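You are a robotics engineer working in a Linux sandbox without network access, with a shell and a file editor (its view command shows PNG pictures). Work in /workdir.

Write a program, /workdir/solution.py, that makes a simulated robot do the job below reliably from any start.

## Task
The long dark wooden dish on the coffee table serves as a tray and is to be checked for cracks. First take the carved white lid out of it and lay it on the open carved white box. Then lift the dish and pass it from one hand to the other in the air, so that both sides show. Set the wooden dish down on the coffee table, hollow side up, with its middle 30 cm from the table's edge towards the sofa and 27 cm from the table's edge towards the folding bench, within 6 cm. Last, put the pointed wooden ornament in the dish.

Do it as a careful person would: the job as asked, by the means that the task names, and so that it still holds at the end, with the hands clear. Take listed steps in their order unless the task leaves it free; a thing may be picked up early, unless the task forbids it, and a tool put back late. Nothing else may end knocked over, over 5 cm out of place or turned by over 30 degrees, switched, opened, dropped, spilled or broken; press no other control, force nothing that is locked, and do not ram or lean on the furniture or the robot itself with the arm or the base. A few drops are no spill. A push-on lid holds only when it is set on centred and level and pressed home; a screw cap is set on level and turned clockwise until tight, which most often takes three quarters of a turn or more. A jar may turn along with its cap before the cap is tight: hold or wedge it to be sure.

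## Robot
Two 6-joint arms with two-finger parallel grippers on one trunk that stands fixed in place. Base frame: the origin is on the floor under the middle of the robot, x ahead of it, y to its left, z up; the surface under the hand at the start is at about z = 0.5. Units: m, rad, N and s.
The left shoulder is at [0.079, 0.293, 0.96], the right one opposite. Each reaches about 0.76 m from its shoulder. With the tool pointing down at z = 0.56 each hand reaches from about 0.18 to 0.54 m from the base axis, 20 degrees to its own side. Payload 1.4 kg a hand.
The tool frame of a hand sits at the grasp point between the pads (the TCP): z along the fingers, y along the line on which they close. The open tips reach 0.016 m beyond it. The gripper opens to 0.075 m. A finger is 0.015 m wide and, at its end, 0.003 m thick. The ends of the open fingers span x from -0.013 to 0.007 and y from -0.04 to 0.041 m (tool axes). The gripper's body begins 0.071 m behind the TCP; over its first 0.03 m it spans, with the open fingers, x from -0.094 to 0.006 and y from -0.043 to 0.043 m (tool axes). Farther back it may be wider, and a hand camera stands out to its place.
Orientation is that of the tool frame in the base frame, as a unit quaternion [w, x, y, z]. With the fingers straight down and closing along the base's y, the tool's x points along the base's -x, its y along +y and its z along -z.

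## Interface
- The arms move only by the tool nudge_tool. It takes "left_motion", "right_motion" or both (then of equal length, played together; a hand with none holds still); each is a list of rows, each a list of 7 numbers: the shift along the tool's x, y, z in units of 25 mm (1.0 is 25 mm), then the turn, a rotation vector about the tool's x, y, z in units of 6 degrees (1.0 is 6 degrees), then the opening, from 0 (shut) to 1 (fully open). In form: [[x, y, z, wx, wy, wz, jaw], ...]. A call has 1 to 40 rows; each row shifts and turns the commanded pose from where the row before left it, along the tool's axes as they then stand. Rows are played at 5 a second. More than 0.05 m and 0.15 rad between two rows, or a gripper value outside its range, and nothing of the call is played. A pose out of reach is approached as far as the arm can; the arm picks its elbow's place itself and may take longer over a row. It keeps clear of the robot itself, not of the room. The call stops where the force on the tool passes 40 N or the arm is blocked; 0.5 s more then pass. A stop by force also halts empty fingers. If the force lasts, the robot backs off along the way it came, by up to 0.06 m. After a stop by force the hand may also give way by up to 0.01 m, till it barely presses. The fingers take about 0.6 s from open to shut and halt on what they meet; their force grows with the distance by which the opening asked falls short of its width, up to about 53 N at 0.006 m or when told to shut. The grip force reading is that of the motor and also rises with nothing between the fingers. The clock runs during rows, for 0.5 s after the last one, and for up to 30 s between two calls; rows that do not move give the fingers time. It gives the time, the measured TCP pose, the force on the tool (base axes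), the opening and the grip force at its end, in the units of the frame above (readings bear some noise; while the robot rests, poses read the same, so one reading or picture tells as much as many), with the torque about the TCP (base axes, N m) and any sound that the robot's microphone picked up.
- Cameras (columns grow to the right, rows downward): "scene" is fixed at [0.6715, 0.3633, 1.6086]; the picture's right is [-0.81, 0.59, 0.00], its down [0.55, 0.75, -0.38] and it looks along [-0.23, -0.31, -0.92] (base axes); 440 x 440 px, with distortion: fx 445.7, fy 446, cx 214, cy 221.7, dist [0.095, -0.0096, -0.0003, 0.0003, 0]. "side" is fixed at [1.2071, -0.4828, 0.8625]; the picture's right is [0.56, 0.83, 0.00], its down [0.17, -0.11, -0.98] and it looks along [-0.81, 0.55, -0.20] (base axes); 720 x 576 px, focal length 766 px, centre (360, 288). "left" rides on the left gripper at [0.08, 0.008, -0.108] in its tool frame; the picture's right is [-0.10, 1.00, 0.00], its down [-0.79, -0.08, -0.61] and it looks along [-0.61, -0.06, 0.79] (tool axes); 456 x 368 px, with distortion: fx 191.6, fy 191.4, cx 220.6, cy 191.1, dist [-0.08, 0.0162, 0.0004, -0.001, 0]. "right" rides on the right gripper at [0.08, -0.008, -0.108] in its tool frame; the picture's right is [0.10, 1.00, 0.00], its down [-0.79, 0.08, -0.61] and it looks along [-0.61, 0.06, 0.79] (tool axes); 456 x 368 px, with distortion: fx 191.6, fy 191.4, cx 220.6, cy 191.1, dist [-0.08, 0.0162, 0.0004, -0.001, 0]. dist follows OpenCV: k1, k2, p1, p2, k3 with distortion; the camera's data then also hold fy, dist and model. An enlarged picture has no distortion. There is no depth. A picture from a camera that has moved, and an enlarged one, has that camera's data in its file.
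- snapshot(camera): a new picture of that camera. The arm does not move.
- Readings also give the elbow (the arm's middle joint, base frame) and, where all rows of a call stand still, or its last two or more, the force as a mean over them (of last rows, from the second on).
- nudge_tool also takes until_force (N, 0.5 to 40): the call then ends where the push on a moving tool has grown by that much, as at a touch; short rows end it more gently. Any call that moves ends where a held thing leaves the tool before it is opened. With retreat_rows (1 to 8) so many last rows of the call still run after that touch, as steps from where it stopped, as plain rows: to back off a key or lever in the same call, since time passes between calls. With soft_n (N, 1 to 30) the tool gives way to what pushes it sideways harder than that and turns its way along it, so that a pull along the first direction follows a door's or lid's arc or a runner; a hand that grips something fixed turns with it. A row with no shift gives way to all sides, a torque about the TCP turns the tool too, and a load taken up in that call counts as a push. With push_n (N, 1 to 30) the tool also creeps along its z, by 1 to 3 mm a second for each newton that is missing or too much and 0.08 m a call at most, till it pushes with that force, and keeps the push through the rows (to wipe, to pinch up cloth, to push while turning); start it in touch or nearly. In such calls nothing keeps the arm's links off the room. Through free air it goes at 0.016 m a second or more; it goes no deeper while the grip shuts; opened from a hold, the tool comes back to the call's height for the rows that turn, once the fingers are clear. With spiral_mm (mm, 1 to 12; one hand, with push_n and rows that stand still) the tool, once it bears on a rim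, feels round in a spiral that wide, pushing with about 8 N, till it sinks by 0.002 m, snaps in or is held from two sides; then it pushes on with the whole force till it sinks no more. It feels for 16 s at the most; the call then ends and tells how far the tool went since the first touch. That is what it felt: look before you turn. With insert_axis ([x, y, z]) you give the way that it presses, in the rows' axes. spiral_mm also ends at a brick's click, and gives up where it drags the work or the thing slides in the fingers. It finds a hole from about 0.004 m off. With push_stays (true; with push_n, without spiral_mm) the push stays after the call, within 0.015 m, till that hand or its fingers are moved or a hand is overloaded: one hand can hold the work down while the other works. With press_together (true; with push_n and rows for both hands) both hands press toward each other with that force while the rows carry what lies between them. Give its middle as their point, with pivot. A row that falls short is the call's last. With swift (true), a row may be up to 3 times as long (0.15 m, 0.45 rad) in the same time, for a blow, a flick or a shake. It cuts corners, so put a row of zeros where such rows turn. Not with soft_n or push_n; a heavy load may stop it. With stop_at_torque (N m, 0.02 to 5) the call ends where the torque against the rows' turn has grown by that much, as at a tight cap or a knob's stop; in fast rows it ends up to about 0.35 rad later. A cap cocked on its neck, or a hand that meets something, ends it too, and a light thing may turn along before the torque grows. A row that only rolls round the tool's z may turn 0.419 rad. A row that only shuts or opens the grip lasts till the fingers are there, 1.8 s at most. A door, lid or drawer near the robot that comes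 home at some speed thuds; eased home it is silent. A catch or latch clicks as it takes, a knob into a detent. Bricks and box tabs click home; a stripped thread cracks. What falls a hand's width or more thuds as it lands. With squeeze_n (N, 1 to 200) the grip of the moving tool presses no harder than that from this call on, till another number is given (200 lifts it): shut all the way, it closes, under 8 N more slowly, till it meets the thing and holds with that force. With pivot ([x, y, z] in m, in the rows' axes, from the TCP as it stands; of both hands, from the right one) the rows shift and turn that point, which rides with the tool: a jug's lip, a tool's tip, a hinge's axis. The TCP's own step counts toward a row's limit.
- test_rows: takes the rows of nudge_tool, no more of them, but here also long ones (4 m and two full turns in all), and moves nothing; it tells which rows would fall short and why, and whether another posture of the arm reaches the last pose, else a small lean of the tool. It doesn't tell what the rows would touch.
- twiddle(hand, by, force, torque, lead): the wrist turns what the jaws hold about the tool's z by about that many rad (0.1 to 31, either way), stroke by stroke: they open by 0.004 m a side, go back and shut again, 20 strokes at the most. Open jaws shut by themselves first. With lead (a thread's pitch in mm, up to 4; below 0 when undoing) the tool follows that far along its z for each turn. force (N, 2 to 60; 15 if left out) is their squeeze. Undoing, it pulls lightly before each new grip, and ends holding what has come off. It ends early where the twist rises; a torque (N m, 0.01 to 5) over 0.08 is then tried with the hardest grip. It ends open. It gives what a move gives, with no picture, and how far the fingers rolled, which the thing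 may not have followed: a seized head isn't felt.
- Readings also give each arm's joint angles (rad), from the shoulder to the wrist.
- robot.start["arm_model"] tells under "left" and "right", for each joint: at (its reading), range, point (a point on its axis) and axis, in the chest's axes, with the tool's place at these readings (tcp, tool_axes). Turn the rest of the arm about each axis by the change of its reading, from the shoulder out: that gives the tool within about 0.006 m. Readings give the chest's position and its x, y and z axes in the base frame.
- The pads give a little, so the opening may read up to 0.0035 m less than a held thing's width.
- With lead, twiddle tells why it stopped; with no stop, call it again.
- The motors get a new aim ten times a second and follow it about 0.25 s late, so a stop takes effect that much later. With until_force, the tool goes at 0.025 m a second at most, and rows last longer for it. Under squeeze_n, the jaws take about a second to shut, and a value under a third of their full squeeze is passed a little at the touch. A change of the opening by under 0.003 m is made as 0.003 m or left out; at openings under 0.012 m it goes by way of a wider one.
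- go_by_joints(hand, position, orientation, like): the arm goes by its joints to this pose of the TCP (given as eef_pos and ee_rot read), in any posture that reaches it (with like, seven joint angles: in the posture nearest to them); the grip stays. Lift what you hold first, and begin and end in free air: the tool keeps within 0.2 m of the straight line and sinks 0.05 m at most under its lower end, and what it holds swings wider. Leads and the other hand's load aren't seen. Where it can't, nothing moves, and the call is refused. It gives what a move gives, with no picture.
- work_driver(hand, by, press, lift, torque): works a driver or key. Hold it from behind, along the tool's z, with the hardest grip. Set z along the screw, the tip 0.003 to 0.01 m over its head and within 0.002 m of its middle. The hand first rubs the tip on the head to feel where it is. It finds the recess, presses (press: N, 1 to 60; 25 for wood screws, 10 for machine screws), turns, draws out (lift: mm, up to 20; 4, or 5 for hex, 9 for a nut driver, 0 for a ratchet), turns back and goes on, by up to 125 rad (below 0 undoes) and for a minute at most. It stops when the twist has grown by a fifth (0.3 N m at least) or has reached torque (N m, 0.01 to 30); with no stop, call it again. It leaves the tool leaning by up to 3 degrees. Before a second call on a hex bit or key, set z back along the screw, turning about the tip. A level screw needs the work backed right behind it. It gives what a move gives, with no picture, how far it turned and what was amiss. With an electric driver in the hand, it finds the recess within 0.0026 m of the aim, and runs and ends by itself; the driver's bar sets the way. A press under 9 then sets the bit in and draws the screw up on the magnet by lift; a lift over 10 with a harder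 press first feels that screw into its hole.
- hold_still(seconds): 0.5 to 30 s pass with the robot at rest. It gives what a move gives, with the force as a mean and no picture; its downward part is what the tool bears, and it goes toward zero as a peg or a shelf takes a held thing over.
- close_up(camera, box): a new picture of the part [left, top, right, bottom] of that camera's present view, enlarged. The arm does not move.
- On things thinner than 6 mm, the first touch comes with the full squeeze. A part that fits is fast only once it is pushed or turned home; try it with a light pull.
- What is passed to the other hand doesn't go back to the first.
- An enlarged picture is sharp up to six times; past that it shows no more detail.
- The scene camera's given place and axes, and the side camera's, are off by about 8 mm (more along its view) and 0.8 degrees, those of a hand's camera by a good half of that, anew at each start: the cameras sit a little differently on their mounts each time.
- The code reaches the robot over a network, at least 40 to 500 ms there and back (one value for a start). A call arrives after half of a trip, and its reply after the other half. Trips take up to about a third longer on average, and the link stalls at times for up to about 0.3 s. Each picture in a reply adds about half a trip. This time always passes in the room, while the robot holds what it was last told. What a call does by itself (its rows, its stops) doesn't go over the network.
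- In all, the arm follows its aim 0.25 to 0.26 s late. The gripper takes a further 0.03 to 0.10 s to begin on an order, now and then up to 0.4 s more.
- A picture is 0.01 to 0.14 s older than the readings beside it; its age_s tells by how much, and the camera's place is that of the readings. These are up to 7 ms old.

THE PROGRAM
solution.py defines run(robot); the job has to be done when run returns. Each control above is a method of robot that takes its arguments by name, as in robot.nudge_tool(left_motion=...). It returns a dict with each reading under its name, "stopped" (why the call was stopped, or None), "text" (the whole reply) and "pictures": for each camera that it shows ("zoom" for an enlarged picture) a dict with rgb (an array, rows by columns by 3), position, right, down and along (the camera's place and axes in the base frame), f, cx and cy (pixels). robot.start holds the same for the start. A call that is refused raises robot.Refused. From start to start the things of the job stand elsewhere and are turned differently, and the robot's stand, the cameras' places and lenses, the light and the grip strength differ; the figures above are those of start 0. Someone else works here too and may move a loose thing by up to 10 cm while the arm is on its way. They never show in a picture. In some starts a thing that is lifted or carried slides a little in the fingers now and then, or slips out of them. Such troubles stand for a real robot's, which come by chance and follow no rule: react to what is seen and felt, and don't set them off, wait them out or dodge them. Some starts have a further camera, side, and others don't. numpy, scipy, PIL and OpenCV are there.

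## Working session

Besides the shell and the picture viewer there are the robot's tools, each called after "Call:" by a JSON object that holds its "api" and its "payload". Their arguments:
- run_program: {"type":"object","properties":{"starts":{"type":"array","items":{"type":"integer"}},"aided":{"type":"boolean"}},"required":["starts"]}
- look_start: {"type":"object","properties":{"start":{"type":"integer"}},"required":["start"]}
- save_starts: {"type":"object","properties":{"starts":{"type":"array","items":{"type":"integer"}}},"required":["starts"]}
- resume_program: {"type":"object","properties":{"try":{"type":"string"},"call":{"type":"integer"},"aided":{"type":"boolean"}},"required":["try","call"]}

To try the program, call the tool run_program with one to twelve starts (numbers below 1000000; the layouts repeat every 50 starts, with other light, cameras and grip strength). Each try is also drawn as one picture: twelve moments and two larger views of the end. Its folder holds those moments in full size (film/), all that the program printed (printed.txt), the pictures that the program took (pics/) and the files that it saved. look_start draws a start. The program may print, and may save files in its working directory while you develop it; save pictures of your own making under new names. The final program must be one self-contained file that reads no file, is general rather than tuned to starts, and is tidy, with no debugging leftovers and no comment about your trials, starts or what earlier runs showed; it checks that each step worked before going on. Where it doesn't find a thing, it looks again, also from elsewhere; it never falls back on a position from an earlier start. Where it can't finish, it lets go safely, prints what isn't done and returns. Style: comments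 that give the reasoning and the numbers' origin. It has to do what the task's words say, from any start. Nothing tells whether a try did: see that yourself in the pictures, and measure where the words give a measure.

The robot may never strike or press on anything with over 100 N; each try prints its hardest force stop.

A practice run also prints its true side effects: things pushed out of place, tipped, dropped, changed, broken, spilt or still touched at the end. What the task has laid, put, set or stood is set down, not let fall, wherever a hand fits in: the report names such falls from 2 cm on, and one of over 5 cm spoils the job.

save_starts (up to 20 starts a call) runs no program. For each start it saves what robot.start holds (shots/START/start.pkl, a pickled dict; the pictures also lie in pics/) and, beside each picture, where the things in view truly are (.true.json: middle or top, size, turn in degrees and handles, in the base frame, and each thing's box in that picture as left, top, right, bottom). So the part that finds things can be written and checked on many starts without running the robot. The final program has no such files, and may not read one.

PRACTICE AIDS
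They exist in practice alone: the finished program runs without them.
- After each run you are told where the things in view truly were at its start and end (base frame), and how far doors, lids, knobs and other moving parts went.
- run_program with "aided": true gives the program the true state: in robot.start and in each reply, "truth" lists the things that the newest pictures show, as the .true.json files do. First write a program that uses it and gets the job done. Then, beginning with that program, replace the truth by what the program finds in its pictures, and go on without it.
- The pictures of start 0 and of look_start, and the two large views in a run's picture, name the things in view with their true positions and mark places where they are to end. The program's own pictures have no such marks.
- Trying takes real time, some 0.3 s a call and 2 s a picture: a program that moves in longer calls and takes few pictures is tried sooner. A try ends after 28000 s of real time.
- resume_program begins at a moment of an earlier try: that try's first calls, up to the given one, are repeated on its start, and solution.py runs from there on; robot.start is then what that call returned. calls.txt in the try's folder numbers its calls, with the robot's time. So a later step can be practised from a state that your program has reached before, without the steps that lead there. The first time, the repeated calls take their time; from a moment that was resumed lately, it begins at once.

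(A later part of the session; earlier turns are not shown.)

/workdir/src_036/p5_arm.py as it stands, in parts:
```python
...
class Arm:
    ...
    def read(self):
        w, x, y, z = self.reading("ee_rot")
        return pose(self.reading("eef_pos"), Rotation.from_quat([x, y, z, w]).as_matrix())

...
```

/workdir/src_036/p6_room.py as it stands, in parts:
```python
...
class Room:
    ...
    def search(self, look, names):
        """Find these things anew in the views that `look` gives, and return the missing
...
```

View /workdir/runs/037_start158/film.png

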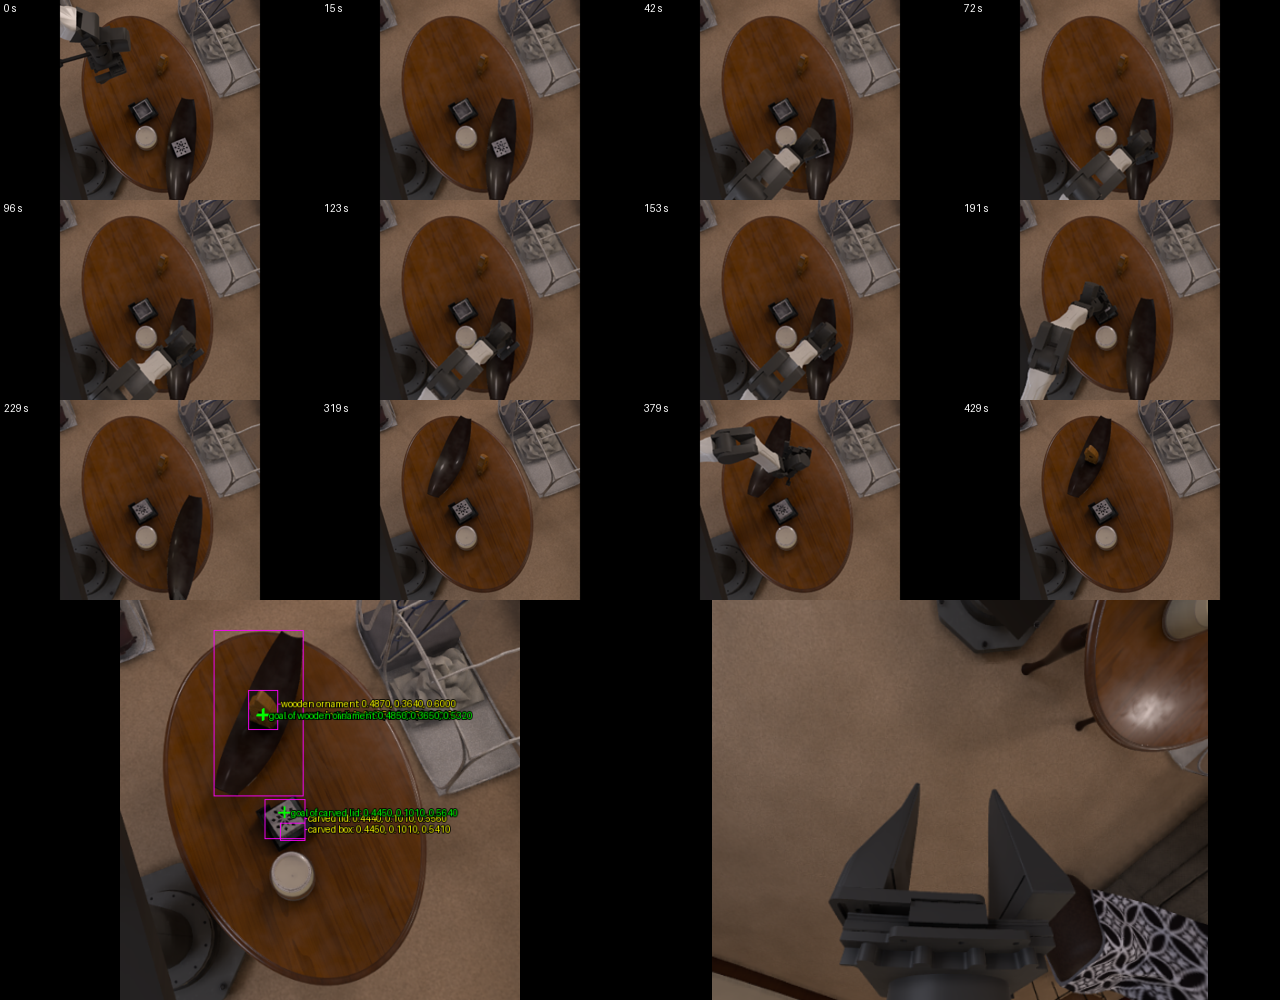

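```bash
cd /workdir && ls runs/037_start179/*.jpg | tr '\n' ' '; grep -n "\[11[0-9]\]\|\[12[0-9]\]\|\[13[0-9]\]\|\[14[0-3]\]" runs/037_start179/dbg.txt | cut -c1-150; cat src/p5_arm.py
```

```text
runs/037_start179/d003_fingers.jpg runs/037_start179/d004_fingers.jpg runs/037_start179/d010_findornament.jpg runs/037_start179/d014_lid.jpg runs/037_start179/d016_lid.jpg runs/037_start179/d022_heldlid.jpg runs/037_start179/d026_box.jpg runs/037_start179/d028_heldlid.jpg runs/037_start179/d041_findornament.jpg runs/037_start179/d044_dish.jpg runs/037_start179/d046_dish.jpg runs/037_start179/d051_helddish.jpg runs/037_start179/d054_helddish.jpg runs/037_start179/d058_dish.jpg runs/037_start179/d060_dish.jpg runs/037_start179/d069_helddish.jpg runs/037_start179/d075_helddish.jpg runs/037_start179/d077_helddish.jpg runs/037_start179/d100_findornament.jpg runs/037_start179/d104_ornament.jpg runs/037_start179/d106_ornament.jpg runs/037_start179/d112_heldornament.jpg runs/037_start179/d116_dish.jpg runs/037_start179/d117_heldornament.jpg runs/037_start179/d124_heldornament.jpg runs/037_start179/d149_findornament.jpg runs/037_start179/d153_ornament.jpg runs/037_start179/d155_ornament.jpg runs/037_start179/d160_heldornament.jpg runs/037_start179/d164_dish.jpg runs/037_start179/d165_heldornament.jpg runs/037_start179/d185_findornament.jpg 113:[110] gap 0.0296 52.8
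114:[112] left holds [-6.3 -1.7 -2.9  0.   3.  -0. ] 0.65 0.0296
115:[112] plan score 0.07
116:[112] left travel True 0.04 0.26
117:[116] left sees dish [ 3.3 -4.5  2.5] [ 0.6 12.2 39.3] 0.92
118:[116]    offset [-8.6 -1.3 -1.3] skew [-0.4 -0.1 -0.7]
119:[117] left holds [-1.5  2.6 -2.9  0.6  1.8  0.6] 0.68 0.0296
120:[117] lean 0
121:[119]    settle [11.1 -7.8  0.8]
122:[119] SETBACK something holds the left hand back
123:[120] plan score 0.11
124:[120] left travel True 0.26 0.08
125:[124] left holds [-1.7 -3.1  4.5 -1.3 -1.6 -0.3] 0.76 0.0296
126:[126]    lower 0.6347 0.0059 [-8.1, 4.1, 4.6]
127:[127]    lower 0.627 0.0022 [1.4, -1.3, -2.9]
128:[128]    lower 0.6253 0.0045 [-6.6, 2.3, 3.8]
129:[129]    lower 0.62 0.0032 [1.8, -1.0, -1.6]
130:[130]    lower 0.6192 0.0064 [0.7, -0.7, -0.6]
131:[131]    lower 0.6118 0.003 [-5.5, 1.8, 4.4]
132:[132]    lower 0.6071 0.0023 [-5.2, 1.6, 2.8]
133:[133]    lower 0.6003 0.0 [-6.4, 2.6, 3.0]
134:[134]    lower 0.594 0.0 [-8.7, 3.5, 7.8]
135:[135]    lower 0.5877 0.0 [-4.9, 1.4, 3.6]
136:[136]    lower 0.5806 0.0 [1.7, -0.1, -3.2]
137:[137]    lower 0.5793 0.0027 [-2.0, 0.5, 2.8]
138:[138]    lower 0.5792 0.0066 [-2.3, 0.5, 3.7]
139:[139]    lower 0.5787 0.0101 [-2.4, 1.0, 4.5]
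140:[143] plan score 0.03
141:[143] left travel False 0.08 0


class Setback(Exception):
    """A step did not work out. The hands let go safely and the table is looked at anew."""


class Link:
    """The robot, with its newest readings."""

    def __init__(self, robot):
        self.robot, self.readings = robot, robot.start

    def nudge(self, hand, rows):
        try:
            self.readings = self.robot.nudge_tool(**{f"{hand}_motion": rows})
        except self.robot.Refused as refusal:
            raise Setback(f"a move was refused: {refusal}") from refusal
        # A row that falls short is no stop, but any rows after it are not played.
        short = len(rows) > 1 and "out of reach" in self.readings["text"]
        return self.readings["stopped"] or (short and "out of reach")

    def picture(self, camera, box=None):
        if box is None:
            return View.of(self.robot.snapshot(camera=camera)["pictures"][camera])
        reply = self.robot.close_up(camera=camera, box=box)
        return View.of(reply["pictures"]["zoom"])


# A joint comes to rest this far (rad) short of its aim, whichever way it last went:
# half the dead band seen in the joint readings when a move is reversed.
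FRICTION = np.array([4, 15, 10, 8, 7, 6]) / 1000
BRISK, STEADY, GENTLE = 0.03, 0.018, 0.005  # mean step of a row, m; 1 m goes with 3 rad


class Arm:
    """One arm. `read` is the tool's pose by the motors, `pose` the best belief of where it
    truly is among the things on the table."""

    def __init__(self, link, name):
        self.link, self.name = link, name
        start = link.robot.start
        self.linkage = Linkage(start["arm_model"][name], np.array(start["chest position"]))
        self.aim, self.opening = self.read, 1.0
        self.offset, self.skew = np.zeros(3), np.eye(3)
        self.load = None
        self.lens = View.of(start["pictures"][name])
        self.mount = inv(self.read) @ self.lens.camera

    def reading(self, key):
        return self.link.readings[f"{self.name}_{key}"]

    @property
    def read(self):
        w, x, y, z = self.reading("ee_rot")
        return pose(self.reading("eef_pos"), Rotation.from_quat([x, y, z, w]).as_matrix())

    @property
    def pose(self):
        return shifted(self.read @ pose(R=self.skew), self.offset)

    @property
    def gap(self):
        return self.reading("finger_gap")

    def as_read(self, T):
        return shifted(T @ pose(R=self.skew.T), -self.offset)

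    def is_at(self, T):
        """Take note that the tool is truly at T."""
        read = self.read
        self.offset, self.skew = T[:3, 3] - read[:3, 3], read[:3, :3].T @ T[:3, :3]

    def forget(self, offset):
        """Start afresh from an offset: the arm's own error changes with its posture."""
        self.offset, self.skew = offset, np.eye(3)

    def angles(self, T):
        return self.linkage.solve(self.as_read(T))[0]

    def ease(self, T):
        return self.linkage.ease(self.as_read(T))

    def way(self, A, B, shares, straight):
        """Poses from A to B, in a straight line or with all joints turning evenly."""
        if straight:
            return [between(A, B, share) for share in shares]
        a, b = self.angles(A), self.angles(B)
        return [shifted(self.linkage.forward(a + share * (b - a)) @ pose(R=self.skew), self.offset)
                for share in shares]

    def move(self, goal, step=STEADY, straight=True, boldness=1.0):
        """Go to a pose, easing in and out, with each joint's aim leading by its friction.
        Any trailing beyond the friction comes from a load, and the aim keeps that too."""
        distance, angle = apart(self.pose, goal)
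        count = int(np.ceil(max(distance, np.radians(angle) / 3) / step)) + 1
        shares = np.linspace(0, 1, count + 1)[1:]
        rest = self.angles(self.pose)
        lead = np.clip(self.linkage.solve(self.aim)[0] - rest, -FRICTION, FRICTION)
        aims = [self.linkage.forward(rest + lead)]
        for T in self.way(self.pose, goal, shares ** 2 * (3 - 2 * shares), straight):
            ahead = self.angles(T) - rest
            way = np.sign(ahead) * (np.abs(ahead) > FRICTION / 6)  # less is within its scatter
            lead = np.where(way, way * np.maximum(way * lead, boldness * FRICTION), lead)
            rest = rest + ahead * np.abs(way)
            aims.append(self.linkage.forward(rest + lead))
        self._play(aims)

    def _play(self, aims):
        rows = []
        for A, B in zip(aims, aims[1:]):
            distance, angle = apart(A, B)
            parts = int(max(distance / 0.048, angle / 8.3)) + 1  # a row: 0.05 m, 8.6 degrees
            for k in range(parts):
                change = inv(between(A, B, k / parts)) @ between(A, B, (k + 1) / parts)
                rows.append([*(change[:3, 3] / 0.025).tolist(),
                             *(np.degrees(to_rotvec(change[:3, :3])) / 6).tolist(), self.opening])
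        for first in range(0, len(rows), 40):
            stopped = self.link.nudge(self.name, rows[first:first + 40])
            if stopped:
                self.aim = self.read
                raise Setback(f"the {self.name} arm was stopped: {stopped}")
        self.aim = aims[-1]

    def settle(self, goal):
        """Go to a pose nearby. The joints stick and slip, so a move lands within about
        2 mm, 1 mm across the fingers; one that lands worse is corrected."""
        self.move(goal, GENTLE, boldness=0.9)
        for _ in range(5):
            miss = np.abs(apply(inv(goal), self.pose[:3, 3]))
            say("   settle", (apply(inv(goal), self.pose[:3, 3]) * 1000).round(1))  #DBG
            if np.all(miss < (0.002, 0.0012, 0.002)):
                break
            if miss.max() > 0.009:
                raise Setback(f"something holds the {self.name} hand back")
            self.move(goal, GENTLE, boldness=0.6)

    def relieve(self, shift):
        """Take back the way by which the aim has been pushed into a support."""
        aim = self.aim
        self._play([aim, shifted(aim, shift)])
        self.aim = aim

    def grip(self, gap):
        self.opening = float(np.clip(gap / JAW, 0, 1))
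        self._play([self.aim, self.aim])

    def body(self, T, gap):
        """Points on the hand and arm with the tool at T, and the radius around each."""
        elbow, knuckle, motor = self.linkage.solve(self.as_read(T))[1] + self.offset
        links = np.vstack([np.linspace(elbow, knuckle, 6), motor])
        hand = apply(T, hand_points(round(gap, 3)))
        return np.vstack([hand, links]), np.r_[np.zeros(len(hand)), np.full(6, 0.045), 0.04]

    def look(self, point=None, half=0.0):
        """A view from the hand without its own fingers, enlarged to `half` m round a point."""
        camera = self.pose @ self.mount
        box = None if point is None else frame_on(View(self.lens.rgb, camera, self.lens.K), point, half)
        view = self.link.picture(self.name, box).placed(camera)
        view.hide(gripper_shape(self.gap), self.pose, int(view.K[0, 0] / 70))
        return view

    def find_camera(self):
        """The camera sits some mm off its stated place. Its view of the open fingers over
        the plain floor tells where it is from them, which is all that a grasp needs."""
        view = View(self.lens.rgb, self.mount, self.lens.K)
        view = self.link.picture(self.name, frame_on(view, np.zeros(3), 0.065)).placed(self.mount)
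        view.hide(Shape([block(0.052, 0.1, -0.1, -0.05, -0.044)], 1.0), np.eye(4))
        fingers = Shape(finger_lofts(self.gap), 0.002, greyness, 0.2)
        poses = distinct(sweep(view, fingers, [np.eye(4)], 32, 0.002, level=False), 3, (0.002, 8))
        found = best_fit(view, fingers, poses, (0.004,) * 3 + (0.45,) * 3,
                         pivot=view.eye, prior=np.eye(4), spans=(8, 6, 4, 3))
        say(self.name, "fingers", six(found.T), f"{found.share:.2f}")  #DBG
        show(view, fingers, found.T, "fingers")  #DBG
        if found.share > 0.4:
            self.mount = inv(found.T) @ self.mount
```

```bash
cd /workdir && d=runs/037_start179; python mont.py v/a.png 3 500 $d/d104_ornament.jpg $d/d106_ornament.jpg $d/d112_heldornament.jpg $d/d117_heldornament.jpg $d/d124_heldornament.jpg $d/d153_ornament.jpg; cat src/p3_vision.py
```

```text
# --------------------------------------------------------------------------------------
# Vision: the known shapes are matched to the edges in a picture.
# --------------------------------------------------------------------------------------

class View:
    """A picture without distortion, with its camera's pose."""

    def __init__(self, rgb, camera, K, valid=None):
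        self.rgb, self.camera, self.K = rgb, camera, K
        self.valid = np.ones(rgb.shape[:2], np.uint8) if valid is None else valid
        self.eye = camera[:3, 3]
        self._features = {}

    @staticmethod
    def of(picture):
        axes = np.column_stack([picture["right"], picture["down"], picture["along"]])
        camera = pose(picture["position"], Rotation.from_matrix(axes).as_matrix())
        K = np.array([[picture["f"], 0, picture["cx"]],
                      [0, picture.get("fy", picture["f"]), picture["cy"]], [0, 0, 1]])
        rgb, valid = np.asarray(picture["rgb"], np.uint8), None
        if picture.get("dist") is not None:
            dist = np.asarray(picture["dist"], float)
            valid = cv2.undistort(np.full(rgb.shape[:2], 255, np.uint8), K, dist) // 255
            rgb = cv2.undistort(rgb, K, dist)
        return View(rgb.astype(np.float32), camera, K, valid)

    def placed(self, camera):
        return View(self.rgb, camera, self.K, self.valid)

    def depth(self, points):
        return (np.asarray(points) - self.eye) @ self.camera[:3, 2]

    def project(self, points):
        v = (np.asarray(points) - self.eye) @ self.camera[:3, :3] @ self.K.T
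        return v[..., :2] / np.maximum(v[..., 2:], 1e-3)

    def ray(self, uv):
        return unit(self.camera[:3, :3] @ np.linalg.solve(self.K, [uv[0], uv[1], 1.0]))

    def at_height(self, uv, z):
        ray = self.ray(uv)
        return self.eye + ray * (z - self.eye[2]) / ray[2]

    def feature(self, kind):
        if kind not in self._features:
            self._features[kind] = kind(self.rgb).astype(np.float32)
        return self._features[kind]

    def cover(self, shape, T):
        """The pixels that a shape at pose T covers."""
        mask = np.zeros(self.valid.shape, np.uint8)
        corners = apply(T, shape.corners)
        ahead = self.depth(corners) > 0.01
        uv = np.round(np.clip(self.project(corners), -4000, 4000) * 16).astype(np.int32)
        for face in shape.faces:
            if ahead[face].all():
                cv2.fillPoly(mask, [uv[face]], 1, shift=4)
        return mask

    def hide(self, shape, T, margin=3):
        """Leave out what lies behind a shape, and a margin of so many pixels."""
        grown = cv2.dilate(self.cover(shape, T), np.ones((2 * margin + 1,) * 2, np.uint8))
        self.valid = self.valid * (1 - grown)

    def aimed(self, point, half, pixel, axes=None):
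        """The same view through a camera turned to these axes, `pixel` metres a pixel at
        `point`. Looking straight down, a level thing looks alike wherever it stands."""
        if axes is None:
            axes = axes_from(point - self.eye, self.camera[:3, 1])
        v = (point - self.eye) @ axes
        f, n = v[2] / pixel, int(half / pixel)
        K = np.array([[f, 0, n - f * v[0] / v[2]], [0, f, n - f * v[1] / v[2]], [0, 0, 1]])
        H = self.K @ self.camera[:3, :3].T @ axes @ np.linalg.inv(K)
        shrink = pixel * self.K[0, 0] / max(self.depth(point), 0.05)
        rgb = cv2.GaussianBlur(self.rgb, (0, 0), 0.4 * shrink) if shrink > 1.3 else self.rgb
        size, flags = (2 * n + 1,) * 2, cv2.INTER_LINEAR | cv2.WARP_INVERSE_MAP
        valid = cv2.warpPerspective(self.valid * 255, H, size, flags=flags) // 255
        rows, cols = np.indices(size)
        valid *= H[2, 0] * cols + H[2, 1] * rows + H[2, 2] > 0
        rgb = cv2.warpPerspective(rgb, H, size, flags=flags, borderMode=cv2.BORDER_REPLICATE)
        return View(rgb, pose(self.eye, axes), K, valid)


def frame_on(view, point, half):
    """The box of pixels, shaped like the picture, that shows `half` m round a point."""
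    size = np.array(view.valid.shape[::-1])
    share = np.clip(2 * half * view.K[0, 0] / max(view.depth(point), 0.05) / size.min(), 1 / 6, 1)
    corner = np.clip(view.project(point) - share * size / 2, 0, size * (1 - share))
    return [int(v) for v in (*corner, *(corner + share * size))]


def sample(image, uv):
    return map_coordinates(image, [uv[..., 1], uv[..., 0]], order=0, cval=0)


def outline(view, shape, T):
    """The shape's edge points that show in a view: their places in the shape's frame,
    their pixels, and the picture's direction in which the shape's feature falls."""
    to_eye = unit(apply(inv(T), view.eye) - shape.points)
    a, b = np.sum(to_eye * shape.face_a, axis=1), np.sum(to_eye * shape.face_b, axis=1)
    marked = shape.falls.any(axis=1)
    # The contour runs where a face turned to the eye meets one turned away.
    chosen = np.where(marked, a > 0.1, a * b < 0)
    own, marked = shape.points[chosen], marked[chosen]
    points = apply(T, own)
    uv = view.project(points)
    along = unit(view.project(apply(T, own + 1e-4 * shape.tangents[chosen])) - uv)
    normal = np.column_stack([-along[:, 1], along[:, 0]])
    mask = view.cover(shape, T).astype(float)
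    side = sample(mask, uv - 1.8 * normal) - sample(mask, uv + 1.8 * normal)
    falls = view.project(apply(T, own + 1e-4 * shape.falls[chosen])) - uv
    side = np.where(marked, np.sign(np.sum(falls * normal, axis=1)), side)
    keep = (side != 0) & (view.depth(points) > 0.03)
    keep &= (sample(view.valid, uv + 2 * normal) > 0) & (sample(view.valid, uv - 2 * normal) > 0)
    return own[keep], uv[keep], (normal * side[:, None])[keep]


def find_steps(view, shape, uv, normal, span):
    """Along each normal, the offset (px) of the best step, and its height; 1 is the usual."""
    offsets = np.arange(-span - 2, span + 2.1, 0.5)
    along = np.column_stack([normal[:, 1], -normal[:, 0]])
    lines = uv[:, None] + offsets[None, :, None] * normal[:, None]

    def drop(kind):
        profile = np.mean([map_coordinates(view.feature(kind), (lines + a * along[:, None]).T[::-1],
                                           order=1, mode="nearest").T for a in (-2, -1, 0, 1, 2)], axis=0)
        # 6 turns the slope of a step blurred over about 3 px back into the step's height.
        return -6 * gaussian_filter1d(profile, 1.6, axis=1, order=1) * sample(view.valid, lines)

    slope = drop(shape.feature) / shape.step
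    if shape.shading:
        slope = np.hypot(np.maximum(slope, 0), shape.shading * drop(lightness))
    liked = np.sqrt(np.maximum(slope, 0)) * np.exp(-0.5 * (offsets / (1.2 * span)) ** 2)
    liked[:, 1:-1] *= (slope[:, 1:-1] >= slope[:, :-2]) & (slope[:, 1:-1] >= slope[:, 2:])
    best = np.argmax(liked[:, 2:-2], axis=1) + 2
    rows = np.arange(len(uv))
    before, peak, after = slope[rows, best - 1], slope[rows, best], slope[rows, best + 1]
    fraction = np.clip(0.5 * (before - after) / np.minimum(before - 2 * peak + after, -1e-9), -1, 1)
    return offsets[best] + 0.5 * fraction, peak * (liked[rows, best] > 0)


class Fit:
    """A fitted pose, the share of the visible edge points that met an edge, and a merit
    that is less by 0.05 for a pose three times as far off its prior as is usual."""

    def __init__(self, T, share=0.0, strain=0.0):
        self.T, self.share, self.merit = T, share, share - 0.005 * strain


def fit(views, shape, T, spread, pivot=None, spans=(6, 4, 2.5, 2), prior=None):
    """Refine pose T. `spread` is how far it may be off the prior pose (m along, then degrees
    about, the base axes through the pivot); that holds what the picture leaves open."""
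    prior = T if prior is None else prior
    pivot = prior[:3, 3] if pivot is None else pivot
    stiffness = 1 / np.r_[spread[:3], np.radians(spread[3:])] ** 2
    share = strayed = 0
    for span in spans:
        seen = []
        for view in views:
            points, uv, normal = outline(view, shape, T)
            if len(points):
                offset, height = find_steps(view, shape, uv, normal, span)
                weight = np.clip(height - 0.3, 0, 1)
                seen.append((view, points, uv + offset[:, None] * normal, normal, weight))
        count = sum(len(s[1]) for s in seen)
        if count < 8:
            return Fit(T)
        for _ in range(4):
            errors, slopes, weights = [], [], []
            for view, points, target, normal, weight in seen:
                world = apply(T, points)
                uv = view.project(world)
                moves = [np.broadcast_to(a, world.shape) for a in (X, Y, Z)]
                moves += [np.cross(a, world - pivot) for a in (X, Y, Z)]
                slopes.append(np.column_stack([np.sum((view.project(world + 1e-5 * m) - uv) * normal,
                                                      axis=1) / 1e-5 for m in moves]))
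                errors.append(np.sum((target - uv) * normal, axis=1))
                weights.append(weight)
            error, J, weight = np.concatenate(errors), np.vstack(slopes), np.concatenate(weights)
            share = np.mean(weight * np.exp(-0.5 * (error / 1.3) ** 2))
            # Neighbouring points err alike, so all of them count as 60 readings of 1 px at most.
            weight = weight / (1 + (error / (0.35 * span)) ** 2) * min(1, 60 / count)
            motion = T @ inv(prior)
            strayed = np.r_[apply(motion, pivot) - pivot, to_rotvec(motion[:3, :3])]
            step = np.linalg.solve(J.T @ (J * weight[:, None]) + np.diag(stiffness),
                                   J.T @ (error * weight) - stiffness * strayed)
            T = shifted(about(pivot, from_rotvec(step[3:])) @ T, step[:3])
    return Fit(T, share, stiffness @ strayed ** 2)


def peaks(score, count, radius):
    """The highest places (value, column, row) of a map, at least `radius` px apart."""
    score, found = score.copy(), []
    for _ in range(count):
        _, value, _, place = cv2.minMaxLoc(score)
        found.append((value, *place))
        cv2.circle(score, place, radius, -9.0, -1)
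    return found


def falling(image):
    """The way in which an image falls. Only the direction counts, once a step is about 1 high."""
    image = cv2.GaussianBlur(image, (0, 0), 1.1)
    fall = -np.dstack([cv2.Sobel(image, cv2.CV_32F, 1, 0), cv2.Sobel(image, cv2.CV_32F, 0, 1)]) / 8
    return fall / (np.linalg.norm(fall, axis=2, keepdims=True) + 1 / 3)


def doubled(v):
    """Vectors with their angles doubled, which makes opposite ones alike."""
    x, y = v[..., 0], v[..., 1]
    return np.stack([x * x - y * y, 2 * x * y], axis=-1) / (np.hypot(x, y)[..., None] + 1e-6)


def sweep(view, shape, poses, reach, spaced=0.005, level=True):
    """Slide each pose's outline over the view by up to `reach` px. Returns scores and poses
    of matches `spaced` m apart: moved level to the match, or else across the view."""
    fall = falling(view.feature(shape.feature) / shape.step)
    if shape.shading:
        fall = np.dstack([fall, doubled(falling(view.feature(lightness) * shape.shading))])
    valid = cv2.erode(view.valid, np.ones((3, 3), np.uint8)).astype(np.float32)
    fall, valid = (cv2.copyMakeBorder(a, *(reach,) * 4, cv2.BORDER_CONSTANT)
                   for a in (fall * valid[..., None], valid))
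    whole = View(view.rgb, view.camera, view.K)
    found = []
    for T in poses:
        _, uv, normal = outline(whole, shape, T)
        if len(uv) < 8:
            continue
        uv = np.round(uv).astype(int)
        (left, top), (right, bottom) = uv.min(axis=0), uv.max(axis=0)
        template = np.zeros((bottom - top + 1, right - left + 1, fall.shape[2]), np.float32)
        ways = np.hstack([normal, doubled(normal)]) if shape.shading else normal
        np.add.at(template, (uv[:, 1] - top, uv[:, 0] - left), ways / len(uv))
        window = np.s_[top:bottom + 2 * reach + 1, left:right + 2 * reach + 1]
        score = cv2.matchTemplate(fall[window], template, cv2.TM_CCORR)
        # A match that is partly hidden is judged by the part that shows, down to a half.
        shown = cv2.matchTemplate(valid[window], np.linalg.norm(template[..., :2], axis=2), cv2.TM_CCORR)
        middle = apply(T, shape.middle)
        radius = int(spaced * view.K[0, 0] / view.depth(middle)) + 1
        for value, col, row in peaks(score / np.maximum(shown, 0.5), 3, radius):
            there = view.project(middle) + (col - reach, row - reach)
            if level:
                place = view.at_height(there, middle[2])
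            else:
                place = view.eye + view.ray(there) * np.linalg.norm(middle - view.eye)
            found.append((value, shifted(T, place - middle)))
    return found


def distinct(matches, keep, spaced=(0.005, 8)):
    """The poses of the best few matches that differ by so many m or degrees."""
    best = []
    for _, T in sorted(matches, key=lambda match: -match[0]):
        if len(best) < keep and all(np.any(np.greater(apart(T, other), spaced)) for other in best):
            best.append(T)
    return best


def best_fit(view, shape, poses, spread, **options):
    fits = [fit([view], shape, T, spread, **options) for T in poses]
    return max(fits, key=lambda f: f.merit, default=Fit(np.eye(4)))


def spun(T, step, full):
    """T turned about the vertical in steps, up to the angle at which the shape repeats."""
    return [about(T[:3, 3], turn(Z, a)) @ T for a in np.arange(0, full, step)]


def tilts(angle):
    """No turn, and turns by an angle towards six sides."""
    return [np.eye(3)] + [turn(turn(Z, side) @ X, angle) for side in range(0, 360, 60)]


def within_table(table, points, margin=0.0):
    own = apply(inv(table), points)
    return np.hypot(own[..., 0] / (TABLE_HALF[0] + margin), own[..., 1] / (TABLE_HALF[1] + margin)) < 1


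# How far a thing that stands on the table may be off its guess in the fixed camera's
# view: anywhere along the table, but level to the camera's own error of 0.8 degrees.
STANDING = (0.03, 0.03, 0.004, 0.8, 0.8, 20)


def find_table(view):
    guess = on_table(0.45, 0.1, TABLE_Z)  # only the middle of a search 0.4 m each way
    plan = view.aimed(guess[:3, 3], 0.9, 0.008, DOWN)
    poses = distinct(sweep(plan, TABLE, [guess @ pose(R=turn(Z, a)) for a in range(-24, 25, 4)], 50), 3)
    return best_fit(view, TABLE, poses, (0.05, 0.05, 0.012, 0.5, 0.5, 10), spans=(8, 5, 3, 2))


def candidates(view, table, shape, T, step, full, pixel, keep=3):
    """Likely places on the table for a shape that lies like T, turned any way. A tall thing
    looks different from place to place, so the top is searched in six tiles."""
    matches, reach = [], 0.18
    for x, y in product((-0.15, 0.15), (-0.31, 0, 0.31)):
        there = shifted(T, np.r_[apply(table, (x, y, 0))[:2] - T[:2, 3], 0])
        if view.depth(there[:3, 3]) > 0.1 and view.eye[2] > there[2, 3] + 0.15:
            plan = view.aimed(apply(there, shape.middle), reach + 1.5 * shape.radius, pixel, DOWN)
            matches += sweep(plan, shape, spun(there, step, full), int(reach / pixel), 0.05)
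    matches = [match for match in matches if within_table(table, match[1][:3, 3], 0.02)]
    return distinct(matches, keep, (0.05, 360))


def seen_on(view, shape, T, kind):
    """A feature's values in all pixels that a shape covers."""
    return view.feature(kind)[view.cover(shape, T) * view.valid > 0]


def yellow_spots(view, table, usual, keep=4):
    """Places over the table that are yellower than usual, the clearest first."""
    middle, pixel = table[:3, 3] + 0.06 * Z, 0.004
    plan = view.aimed(middle, TABLE_HALF[1] + 0.05, pixel, DOWN)
    excess = np.clip(plan.feature(yellowness) - usual, 0, 0.08) * plan.cover(TABLE, table) * plan.valid
    score = cv2.GaussianBlur(excess, (0, 0), 2.5) - cv2.GaussianBlur(excess, (0, 0), 12)
    return [plan.at_height((col, row), middle[2]) for _, col, row in peaks(score, keep, 18)]


def settle_on(view, shape, poses, reach, pixel, spread, keep=4, level=True, **options):
    """Sweep these poses by `reach` m in a coarse view, then fit the best ones."""
    middle = apply(poses[0], shape.middle)
    coarse = view.aimed(middle, shape.radius * 1.3 + reach, pixel)
    spaced = max(0.005, min(reach / 3, shape.radius / 15))  # a long outline matches all along its length
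    poses = distinct(sweep(coarse, shape, poses, int(reach / pixel), spaced, level), keep, (spaced, 8))
    poses += [options["prior"]] if "prior" in options else []
    return best_fit(view, shape, poses, spread, **options)
```

View /workdir/v/a.png

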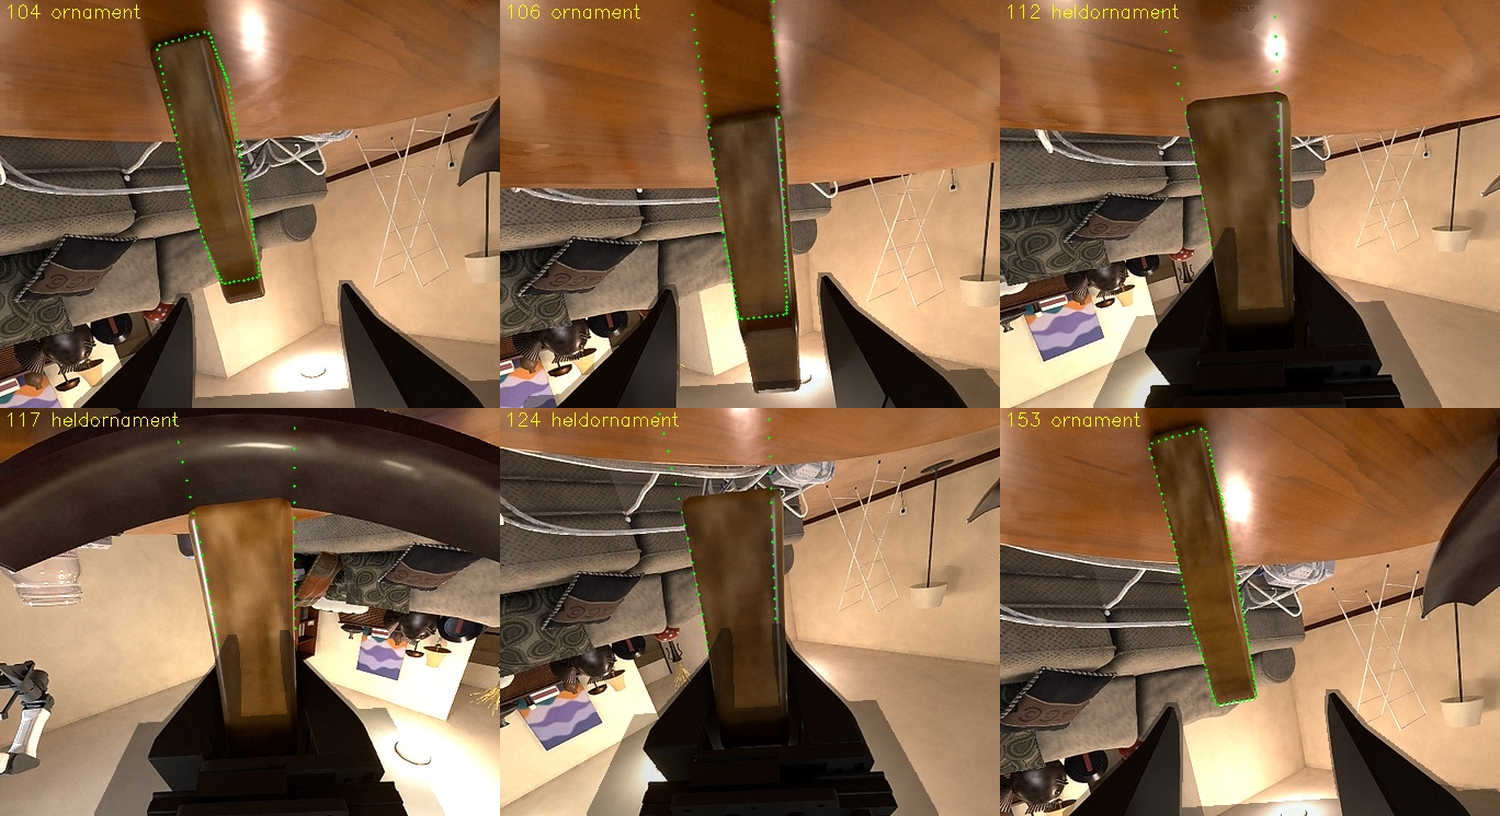

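```bash
cd /workdir && cat dev.py | head -70; cat src/z_debug.py; sed -n 1,193p src/p2_shapes.py
```

```text
import pickle,glob,mont,re,time,sys
for f in sorted(glob.glob('src/p[1-4]*.py')): exec(open(f).read())
np.set_printoptions(precision=4,suppress=True,linewidth=170)
def toolview(l):
    v=View.of(l[2]); p,R=l[3][l[1]]; return View(v.rgb,inv(pose(p,R))@v.camera,v.K,v.valid)
def draw(v,shape,T,im=None,col=(0,255,0),gain=1.5):
    im=np.clip(v.rgb*gain,0,255).astype(np.uint8) if im is None else im
    for p in outline(v,shape,T)[1]: cv2.circle(im,tuple(np.round(p*8).astype(int)),6,col,-1,shift=3)
    return im
def six(T): return np.r_[T[:3,3]*1000,np.degrees(to_rotvec(T[:3,:3]))].round(1)
def true_pose(t):
    c=t['centre']; z=t['foot_top_z'][0]
    if t['name']=='carved lid': z=t['foot_top_z'][1]-LID_HIGH
    return on_table(c[0],c[1],z,t['yaw'])
def views(pat,tag):
    out=[]
    for f in sorted(glob.glob(pat+'/views.pkl')):
        out+=[(f.split('/')[-2]+f':{n}',View(rgb.astype(np.float32),c,K,va),T,g) for n,t,rgb,c,K,va,T,g in pickle.load(open(f,'rb')) if t==tag]
    return out
def pic(v,shape,T,text=''):
    im=draw(v,shape,T,gain=110/max(v.rgb.mean(),30)); cv2.putText(im,text,(4,16),0,0.55,(255,255,0),1); return im


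# --------------------------------------------------------------------------------------
# Shapes. All dimensions were measured in enlarged pictures from several sides. Each
# shape's frame has its origin in the middle of its foot, z up and x along its length.
# --------------------------------------------------------------------------------------

def whiteness(rgb):
    """The carved stone is the only thing on the table that gives back much blue."""
    return np.log(rgb[..., 2] + 12)


def greyness(rgb):
    """Grey fingers against brown carpet or wood, however they are lit."""
    return np.log((rgb[..., 2] + 10) / (rgb[..., 0] + 10))


def darkness(rgb):
    """The dish lacks the brown of table, carpet and sofa; a white gleam on it counts half."""
    return -np.log(np.maximum(rgb[..., 0] - 0.5 * rgb[..., 2], 0) + 10)


def hue_and_paleness(rgb):
    """Worked out in linear light, where a white gleam adds to all colours alike and so
    leaves the hue as it is. The table's hue is about 0.07, the ornament's 0.14."""
    red, green, blue = np.moveaxis((cv2.GaussianBlur(rgb, (0, 0), 0.8) / 255) ** 2.2, -1, 0)
    hue = (green - 0.17 * red - 0.83 * blue) / (np.maximum(red - blue, 0) + 0.25 * red + 0.004)
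    return np.clip(hue, 0, 0.3), np.minimum(blue / (red + 0.002), 0.6)


def woodiness(rgb):
    """The table top is a redder and deeper brown than the carpet."""
    hue, paleness = hue_and_paleness(rgb)
    return -hue - 0.5 * paleness


def yellowness(rgb):
    """The ornament's wood is yellower than the table and deeper in colour than the carpet."""
    hue, paleness = hue_and_paleness(rgb)
    coloured = np.clip((0.5 - paleness) / 0.15, 0, 1)  # the hue of a grey is only noise
    return hue * coloured - 0.5 * np.clip(paleness - 0.13, 0, 0.3)


def lightness(rgb):
    return np.log(rgb[..., 1] + 12)


class Shape:
    """A mesh with points along its edges. `feature` is a picture quantity that is higher on
    the thing than around it, typically by `step`. If that is faint, a step of lightness
    counts as well, up or down, by the factor `shading`."""

    def __init__(self, lofts, spacing, feature=None, step=0.0, shading=0.0):
        self.feature, self.step, self.shading, self.spacing = feature, step, shading, spacing
        self.corners, self.faces, self._edges = np.zeros((0, 3)), [], []
        for rings in lofts:
            self._add_loft(np.asarray(rings, float))
        self.middle = (self.corners.min(axis=0) + self.corners.max(axis=0)) / 2
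        self.radius = np.linalg.norm(self.corners - self.middle, axis=1).max()
        self._spread_points()

    def _add_loft(self, rings):
        """A closed body through rings with equally many corners."""
        index = len(self.corners) + np.arange(rings[..., 0].size).reshape(rings.shape[:2])
        self.corners = np.vstack([self.corners, rings.reshape(-1, 3)])
        faces = [index[0, ::-1], index[-1]]
        for a, b in zip(index, index[1:]):
            faces += list(np.column_stack([a, np.roll(a, -1), np.roll(b, -1), b]))
        self.faces += faces
        beside = {}
        for face in faces:
            ring = self.corners[face]
            normal = unit(np.cross(ring, np.roll(ring, -1, axis=0)).sum(axis=0))
            for ends in zip(face, np.roll(face, -1)):
                beside.setdefault(tuple(sorted(ends)), []).append(normal)
        self._edges += [(*self.corners[list(ends)], *normals, np.zeros(3))
                        for ends, normals in beside.items()]

    def marked(self, polygons):
        """Add lines on an upward face that are darker on their left: openings, if anticlockwise."""
        for ring in polygons:
            self._edges += [(a, b, Z, Z, unit(np.cross(Z, b - a)))
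                            for a, b in zip(ring, np.roll(ring, -1, axis=0))]
        self._spread_points()
        return self

    def _spread_points(self):
        rows = []
        for a, b, *rest in self._edges:
            n = max(1, round(np.linalg.norm(b - a) / self.spacing))
            rows += [(a + (b - a) * (k + 0.5) / n, unit(b - a), *rest) for k in range(n)]
        self.points, self.tangents, self.face_a, self.face_b, self.falls = np.swapaxes(rows, 0, 1)


def rectangle(half_x, half_y, z, x=0.0):
    return np.array([(x + a * half_x, b * half_y, z) for a, b in ((1, 1), (-1, 1), (-1, -1), (1, -1))])


def block(half_x, half_y, low, high, x=0.0):
    return [rectangle(half_x, half_y, low, x), rectangle(half_x, half_y, high, x)]


def diamonds(near, widest, far, half, first):
    one = np.array([(near, 0, 0), (widest, -half, 0), (far, 0, 0), (widest, half, 0)])
    return [apply(on_table(0, 0, LID_HIGH, first + 45 * k), one) for k in range(8)]


LID_HALF, LID_HIGH, LID_PLUG = 0.034, 0.007, 0.002  # a plate with a shallow plug under it
LID_IN_DISH = 0.033  # height of the plate's underside over the table
LID = Shape([block(LID_HALF, LID_HALF, 0, LID_HIGH)], 0.004, whiteness, 0.35).marked(
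    diamonds(0.0045, 0.013, 0.021, 0.0038, 0) + diamonds(0.0205, 0.026, 0.031, 0.0038, 22.5))

BOX_HALF, BOX_HIGH = 0.0335, 0.025
BOX_FOOT = 0.029  # it stands on a stack of coasters this high
# Its 4 mm rim catches the light, so it is brighter than the walls on either side.
BOX = Shape([block(BOX_HALF, BOX_HALF, 0, BOX_HIGH)], 0.004, whiteness, 0.3).marked(
    [rectangle(0.0295, 0.0295, BOX_HIGH), rectangle(BOX_HALF, BOX_HALF, BOX_HIGH)[::-1]])

DISH_HALF, DISH_WALL, DISH_HOLLOW = 0.2165, 0.005, 0.012


def dish_half_width(x):
    return 0.062 - 0.035 * np.abs(x / DISH_HALF) ** 2.5


def dish_surface(x, y):
    """Height of the hollow side: the rim rises to both ends, each section is a parabola."""
    rim = 0.0364 + 0.057 * np.abs(x / DISH_HALF) ** 1.77
    return rim - DISH_HOLLOW * (1 - (y / dish_half_width(x)) ** 2)


def dish_section(x):
    y = dish_half_width(x) * np.linspace(-1, 1, 7)
    top = np.column_stack([np.full(7, x), y, dish_surface(x, y)])
    return np.vstack([top, top[::-1] * (1, 0.98, 1) - DISH_WALL * Z])


DISH = Shape([[dish_section(x) for x in np.linspace(-DISH_HALF, DISH_HALF, 25)]]
             + [block(0.006, 0.037, 0, 0.022, x) for x in (-0.05, 0.05)], 0.008, darkness, 0.4)

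ORNAMENT_HALF = 0.015  # half its thickness, along y
ORNAMENT_PROFILE = [(-0.036, 0), (0.029, 0), (0.0325, 0.0385), (0.0357, 0.0626), (0.036, 0.0865),
                    (0.0256, 0.1135), (0.012, 0.133), (0.0024, 0.142), (-0.0058, 0.1335),
                    (-0.0086, 0.115), (-0.015, 0.104), (-0.026, 0.0895), (-0.0252, 0.0616),
                    (-0.0272, 0.0376)]
ORNAMENT = Shape([[[(x, y, z) for x, z in ORNAMENT_PROFILE]
                   for y in (-ORNAMENT_HALF, ORNAMENT_HALF)]], 0.004, yellowness, 0.035, 4.0)
MIRRORED = about(0.006 * X, turn(Z, 180))  # so turned, its belly and point fill the same room


def oval(half_x, half_y, z, n):
    return [(half_x * np.cos(a), half_y * np.sin(a), z) for a in np.arange(n) * 2 * np.pi / n]


CANDLE_RADIUS, CANDLE_HIGH = 0.05, 0.143
CANDLE = Shape([[oval(r, r, z, 20) for r, z in ((0.045, 0.005), (0.047, 0.075), (0.04, 0.14))]],
               0.008, whiteness, 0.4)

TABLE_Z = 0.5
TABLE_HALF = (0.30, 0.47)  # an ellipse, its long axis across the robot's front
TABLE = Shape([[oval(*TABLE_HALF, z, 90) for z in (-0.018, -0.01)]], 0.02, woodiness, 0.05)

JAW = 0.075  # the full opening
# A finger's sections in the tool's frame: z, back and front x, then inner and outer y
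# counted from the pad. It is a triangular plate with a rib on its outside.
FINGER = np.array([
    (0.016, -0.0012, 0.006, 0.0, 0.0025),
    (0.010, -0.0083, 0.006, 0.0, 0.0033),
    (0.000, -0.0166, 0.006, 0.0, 0.0053),
    (-0.012, -0.0262, 0.006, 0.0005, 0.0074),
    (-0.030, -0.0413, 0.006, 0.0012, 0.0155),
    (-0.050, -0.058, 0.006, 0.002, 0.025)])


def finger_lofts(gap, sections=FINGER):
    return [[[(x, side * (gap / 2 + y), z) for x, y in
              ((back, inner), (front, inner), (front, outer), (back, inner + 0.001))]
             for z, back, front, inner, outer in sections] for side in (-1, 1)]


def gripper_shape(gap):
    """All of a hand that its own camera sees."""
    return Shape(finger_lofts(gap) + [block(0.052, gap / 2 + 0.032, -0.1, -0.048, -0.044)], 1.0)


@lru_cache(maxsize=None)
def hand_points(gap):
    """Points over a hand: fingers, their bases, the body, its barrel, and the camera."""
    barrel = [np.add(oval(0.03, 0.03, z, 8), (-0.044, 0, 0)) for z in (-0.195, -0.08)]
    shape = Shape(finger_lofts(gap) + [block(0.05, gap / 2 + 0.032, -0.06, -0.046, -0.041),
                                       block(0.05, 0.043, -0.101, -0.06, -0.044), barrel,
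                                       block(0.012, 0.021, -0.128, -0.105, 0.084)], 0.03)
    return np.vstack([shape.corners, shape.points])cat: src/z_debug.py: No such file or directory
```

```bash
cd /workdir && python - <<'E'
import glob,re,numpy as np
from collections import defaultdict
d=defaultdict(list)
for f in sorted(glob.glob('runs/02[4-9]_*/dbg.txt')+glob.glob('runs/03*_*/dbg.txt')):
    L=open(f).read().split('\n')
    last=None
    for l in L:
        m=re.match(r'\[(\d+)\] (\w+) sees (\w+) .* ([\d.]+)$',l)
        if m: last=(m[2],m[3],m[4],m[1])
        m=re.search(r'offset \[([^\]]*)\] skew \[([^\]]*)\]',l)
        if m and last:
            d[last[:2]].append((np.array(m[1].split(),float),np.array(m[2].split(),float),f.split('/')[1],last[3],float(last[2])))
for k,v in d.items():
    o=np.array([x[0] for x in v]); s=np.array([x[1] for x in v]); sh=np.array([x[4] for x in v])
    print(k,len(v),'mean',o.mean(0).round(1),'sd',o.std(0).round(1),'z range',np.percentile(o[:,2],[0,2,98,100]).round(1),'skew sd',s.std(0).round(1),'share',np.percentile(sh,[0,5,50]).round(2))
    for x in v:
        if abs(x[0][2])>22: print('    ',x)
E
```

```text
('right', 'lid') 174 mean [-2.7 -2.6  2.2] sd [10.5 12.4  4. ] z range [-6.2 -4.3 11.3 14. ] skew sd [2.7 2.8 2.3] share [0.84 0.87 0.95]
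('right', 'box') 69 mean [ 1.  -6.6 -1.1] sd [11.3 13.1  3.8] z range [-8.  -7.7  7.5 10.1] skew sd [1.6 2.1 2.2] share [0.65 0.74 0.86]
('right', 'dish') 153 mean [0.5 0.1 3.1] sd [13.6 11.7  5.4] z range [-10.4  -8.6  12.3  13.1] skew sd [1.7 1.3 2.8] share [  0.42   0.49 108.  ]
('left', 'dish') 215 mean [-1.   4.6 -5.7] sd [12.  11.9 11.6] z range [-36.6 -32.1  13.2  17.5] skew sd [2.3 1.4 2.8] share [0.35 0.57 0.99]
     (array([ 26.5,   0.8, -23.9]), array([ 2.7, -1.3,  4. ]), '024_start11', '56', 64.0)
     (array([ 26.8,  -1. , -22.9]), array([ 2.5, -2. ,  3.4]), '024_start11', '58', 69.0)
     (array([ -1.5,  17.2, -22.4]), array([-1.3,  1.3, -6.5]), '024_start27', '65', 85.0)
     (array([  7.4,  32.7, -22.8]), array([-1.6,  3. , -4.1]), '024_start27', '237', 78.0)
     (array([ -2.6,  22.3, -22.4]), array([-1.5,  1.6, -6.7]), '024_start27', '239', 84.0)
     (array([ 10.3,  30.5, -26.7]), array([-1.6,  3. , -4.4]), '024_start27', '285', 78.0)
     (array([ 10.6,  29.4, -26.9]), array([-1.7,  3. , -4.6]), '024_start27', '287', 78.0)
     (array([ -5.5,  18.1, -22.5]), array([-1.1,  1. , -6.8]), '024_start27', '345', 86.0)
     (array([ -6.6,  15.4, -23.6]), array([-1.6,  1.2, -6.6]), '024_start27', '402', 88.0)
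     (array([ -6.2,  15. , -23.7]), array([-1.7,  1.1, -6.7]), '024_start27', '404', 86.0)
     (array([ -8.2,  19.5, -22.6]), array([-2. ,  1.2, -6.9]), '024_start27', '464', 89.0)
     (array([ -7.3,  19.1, -22.3]), array([-1.4,  1. , -7. ]), '024_start27', '524', 88.0)
     (array([ -1.9,  -5.1, -25.2]), array([-0.1,  0.4, -2.1]), '024_start7', '54', 79.0)
     (array([  0.4,  -7.6, -27.2]), array([ 1.1,  0.2, -2.2]), '024_start7', '56', 88.0)
     (array([ 23.4,  18.9, -34. ]), array([ 1.5,  3.6, -3.8]), '024_start9', '58', 70.0)
     (array([ 18.1,  15.8, -34. ]), array([ 2.5,  3.8, -4.4]), '024_start9', '60', 81.0)
     (array([ 10.4,  -5.3, -36.5]), array([-3.4,  0. , -2.3]), '027_start29', '56', 77.0)
     (array([ 12. ,  -6.2, -36.6]), array([-3. , -0.2, -2.9]), '027_start29', '58', 79.0)
     (array([ -1.6,  -4.2, -22.9]), array([-3.4,  0.5, -3.7]), '027_start7', '55', 80.0)
     (array([ -2.3,  -4.5, -24.9]), array([-2.5,  0.2, -3.3]), '027_start7', '57', 89.0)
     (array([  1.3,   0.7, -26.9]), array([-3.8,  3.1,  2. ]), '032_start85', '55', 0.66)
     (array([ -6.1,  -4.6, -26.5]), array([-4. ,  3.8,  1.7]), '032_start85', '57', 0.55)
     (array([ 18.7,  26.1, -33.1]), array([ 2.9, -0.9, -3. ]), '034_start114', '55', 0.76)
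     (array([ 16.2,  25. , -29.7]), array([ 2.8, -0. , -3.2]), '034_start114', '57', 0.75)
     (array([  2.7,   7.1, -22.2]), array([-1.7,  0.7, -0.7]), '037_start113', '57', 0.61)
('left', 'ornament') 148 mean [-4.2  2.4  2.2] sd [14.9 12.5 10.5] z range [-26.9 -19.5  19.2  39.6] skew sd [1.8 1.8 3.2] share [0.5  0.54 0.88]
     (array([-11.4,   3.8, -26.9]), array([-1.6,  5.1,  8.4]), '024_start11', '101', 109.0)
     (array([ 34.9,  11.6, -22.3]), array([2.6, 0.8, 0.2]), '024_start25', '166', 47.0)
     (array([-24.9,   0.6,  39.6]), array([-3.3, -2.4,  1.9]), '037_start179', '104', 0.66)
     (array([-20.4,   1. ,  37. ]), array([-4.3, -1.4,  3.8]), '037_start179', '106', 0.7)
('left', 'lid') 4 mean [12.4  9.2 -2.4] sd [2.5 6.2 0.5] z range [-3.2 -3.2 -1.8 -1.8] skew sd [0. 0. 0.] share [0.87 0.87 0.88]
('left', 'box') 2 mean [14.   9.8 -2.6] sd [1.5 0.3 1.2] z range [-3.9 -3.8 -1.4 -1.4] skew sd [2.2 0.1 3.4] share [0.87 0.87 0.89]
```

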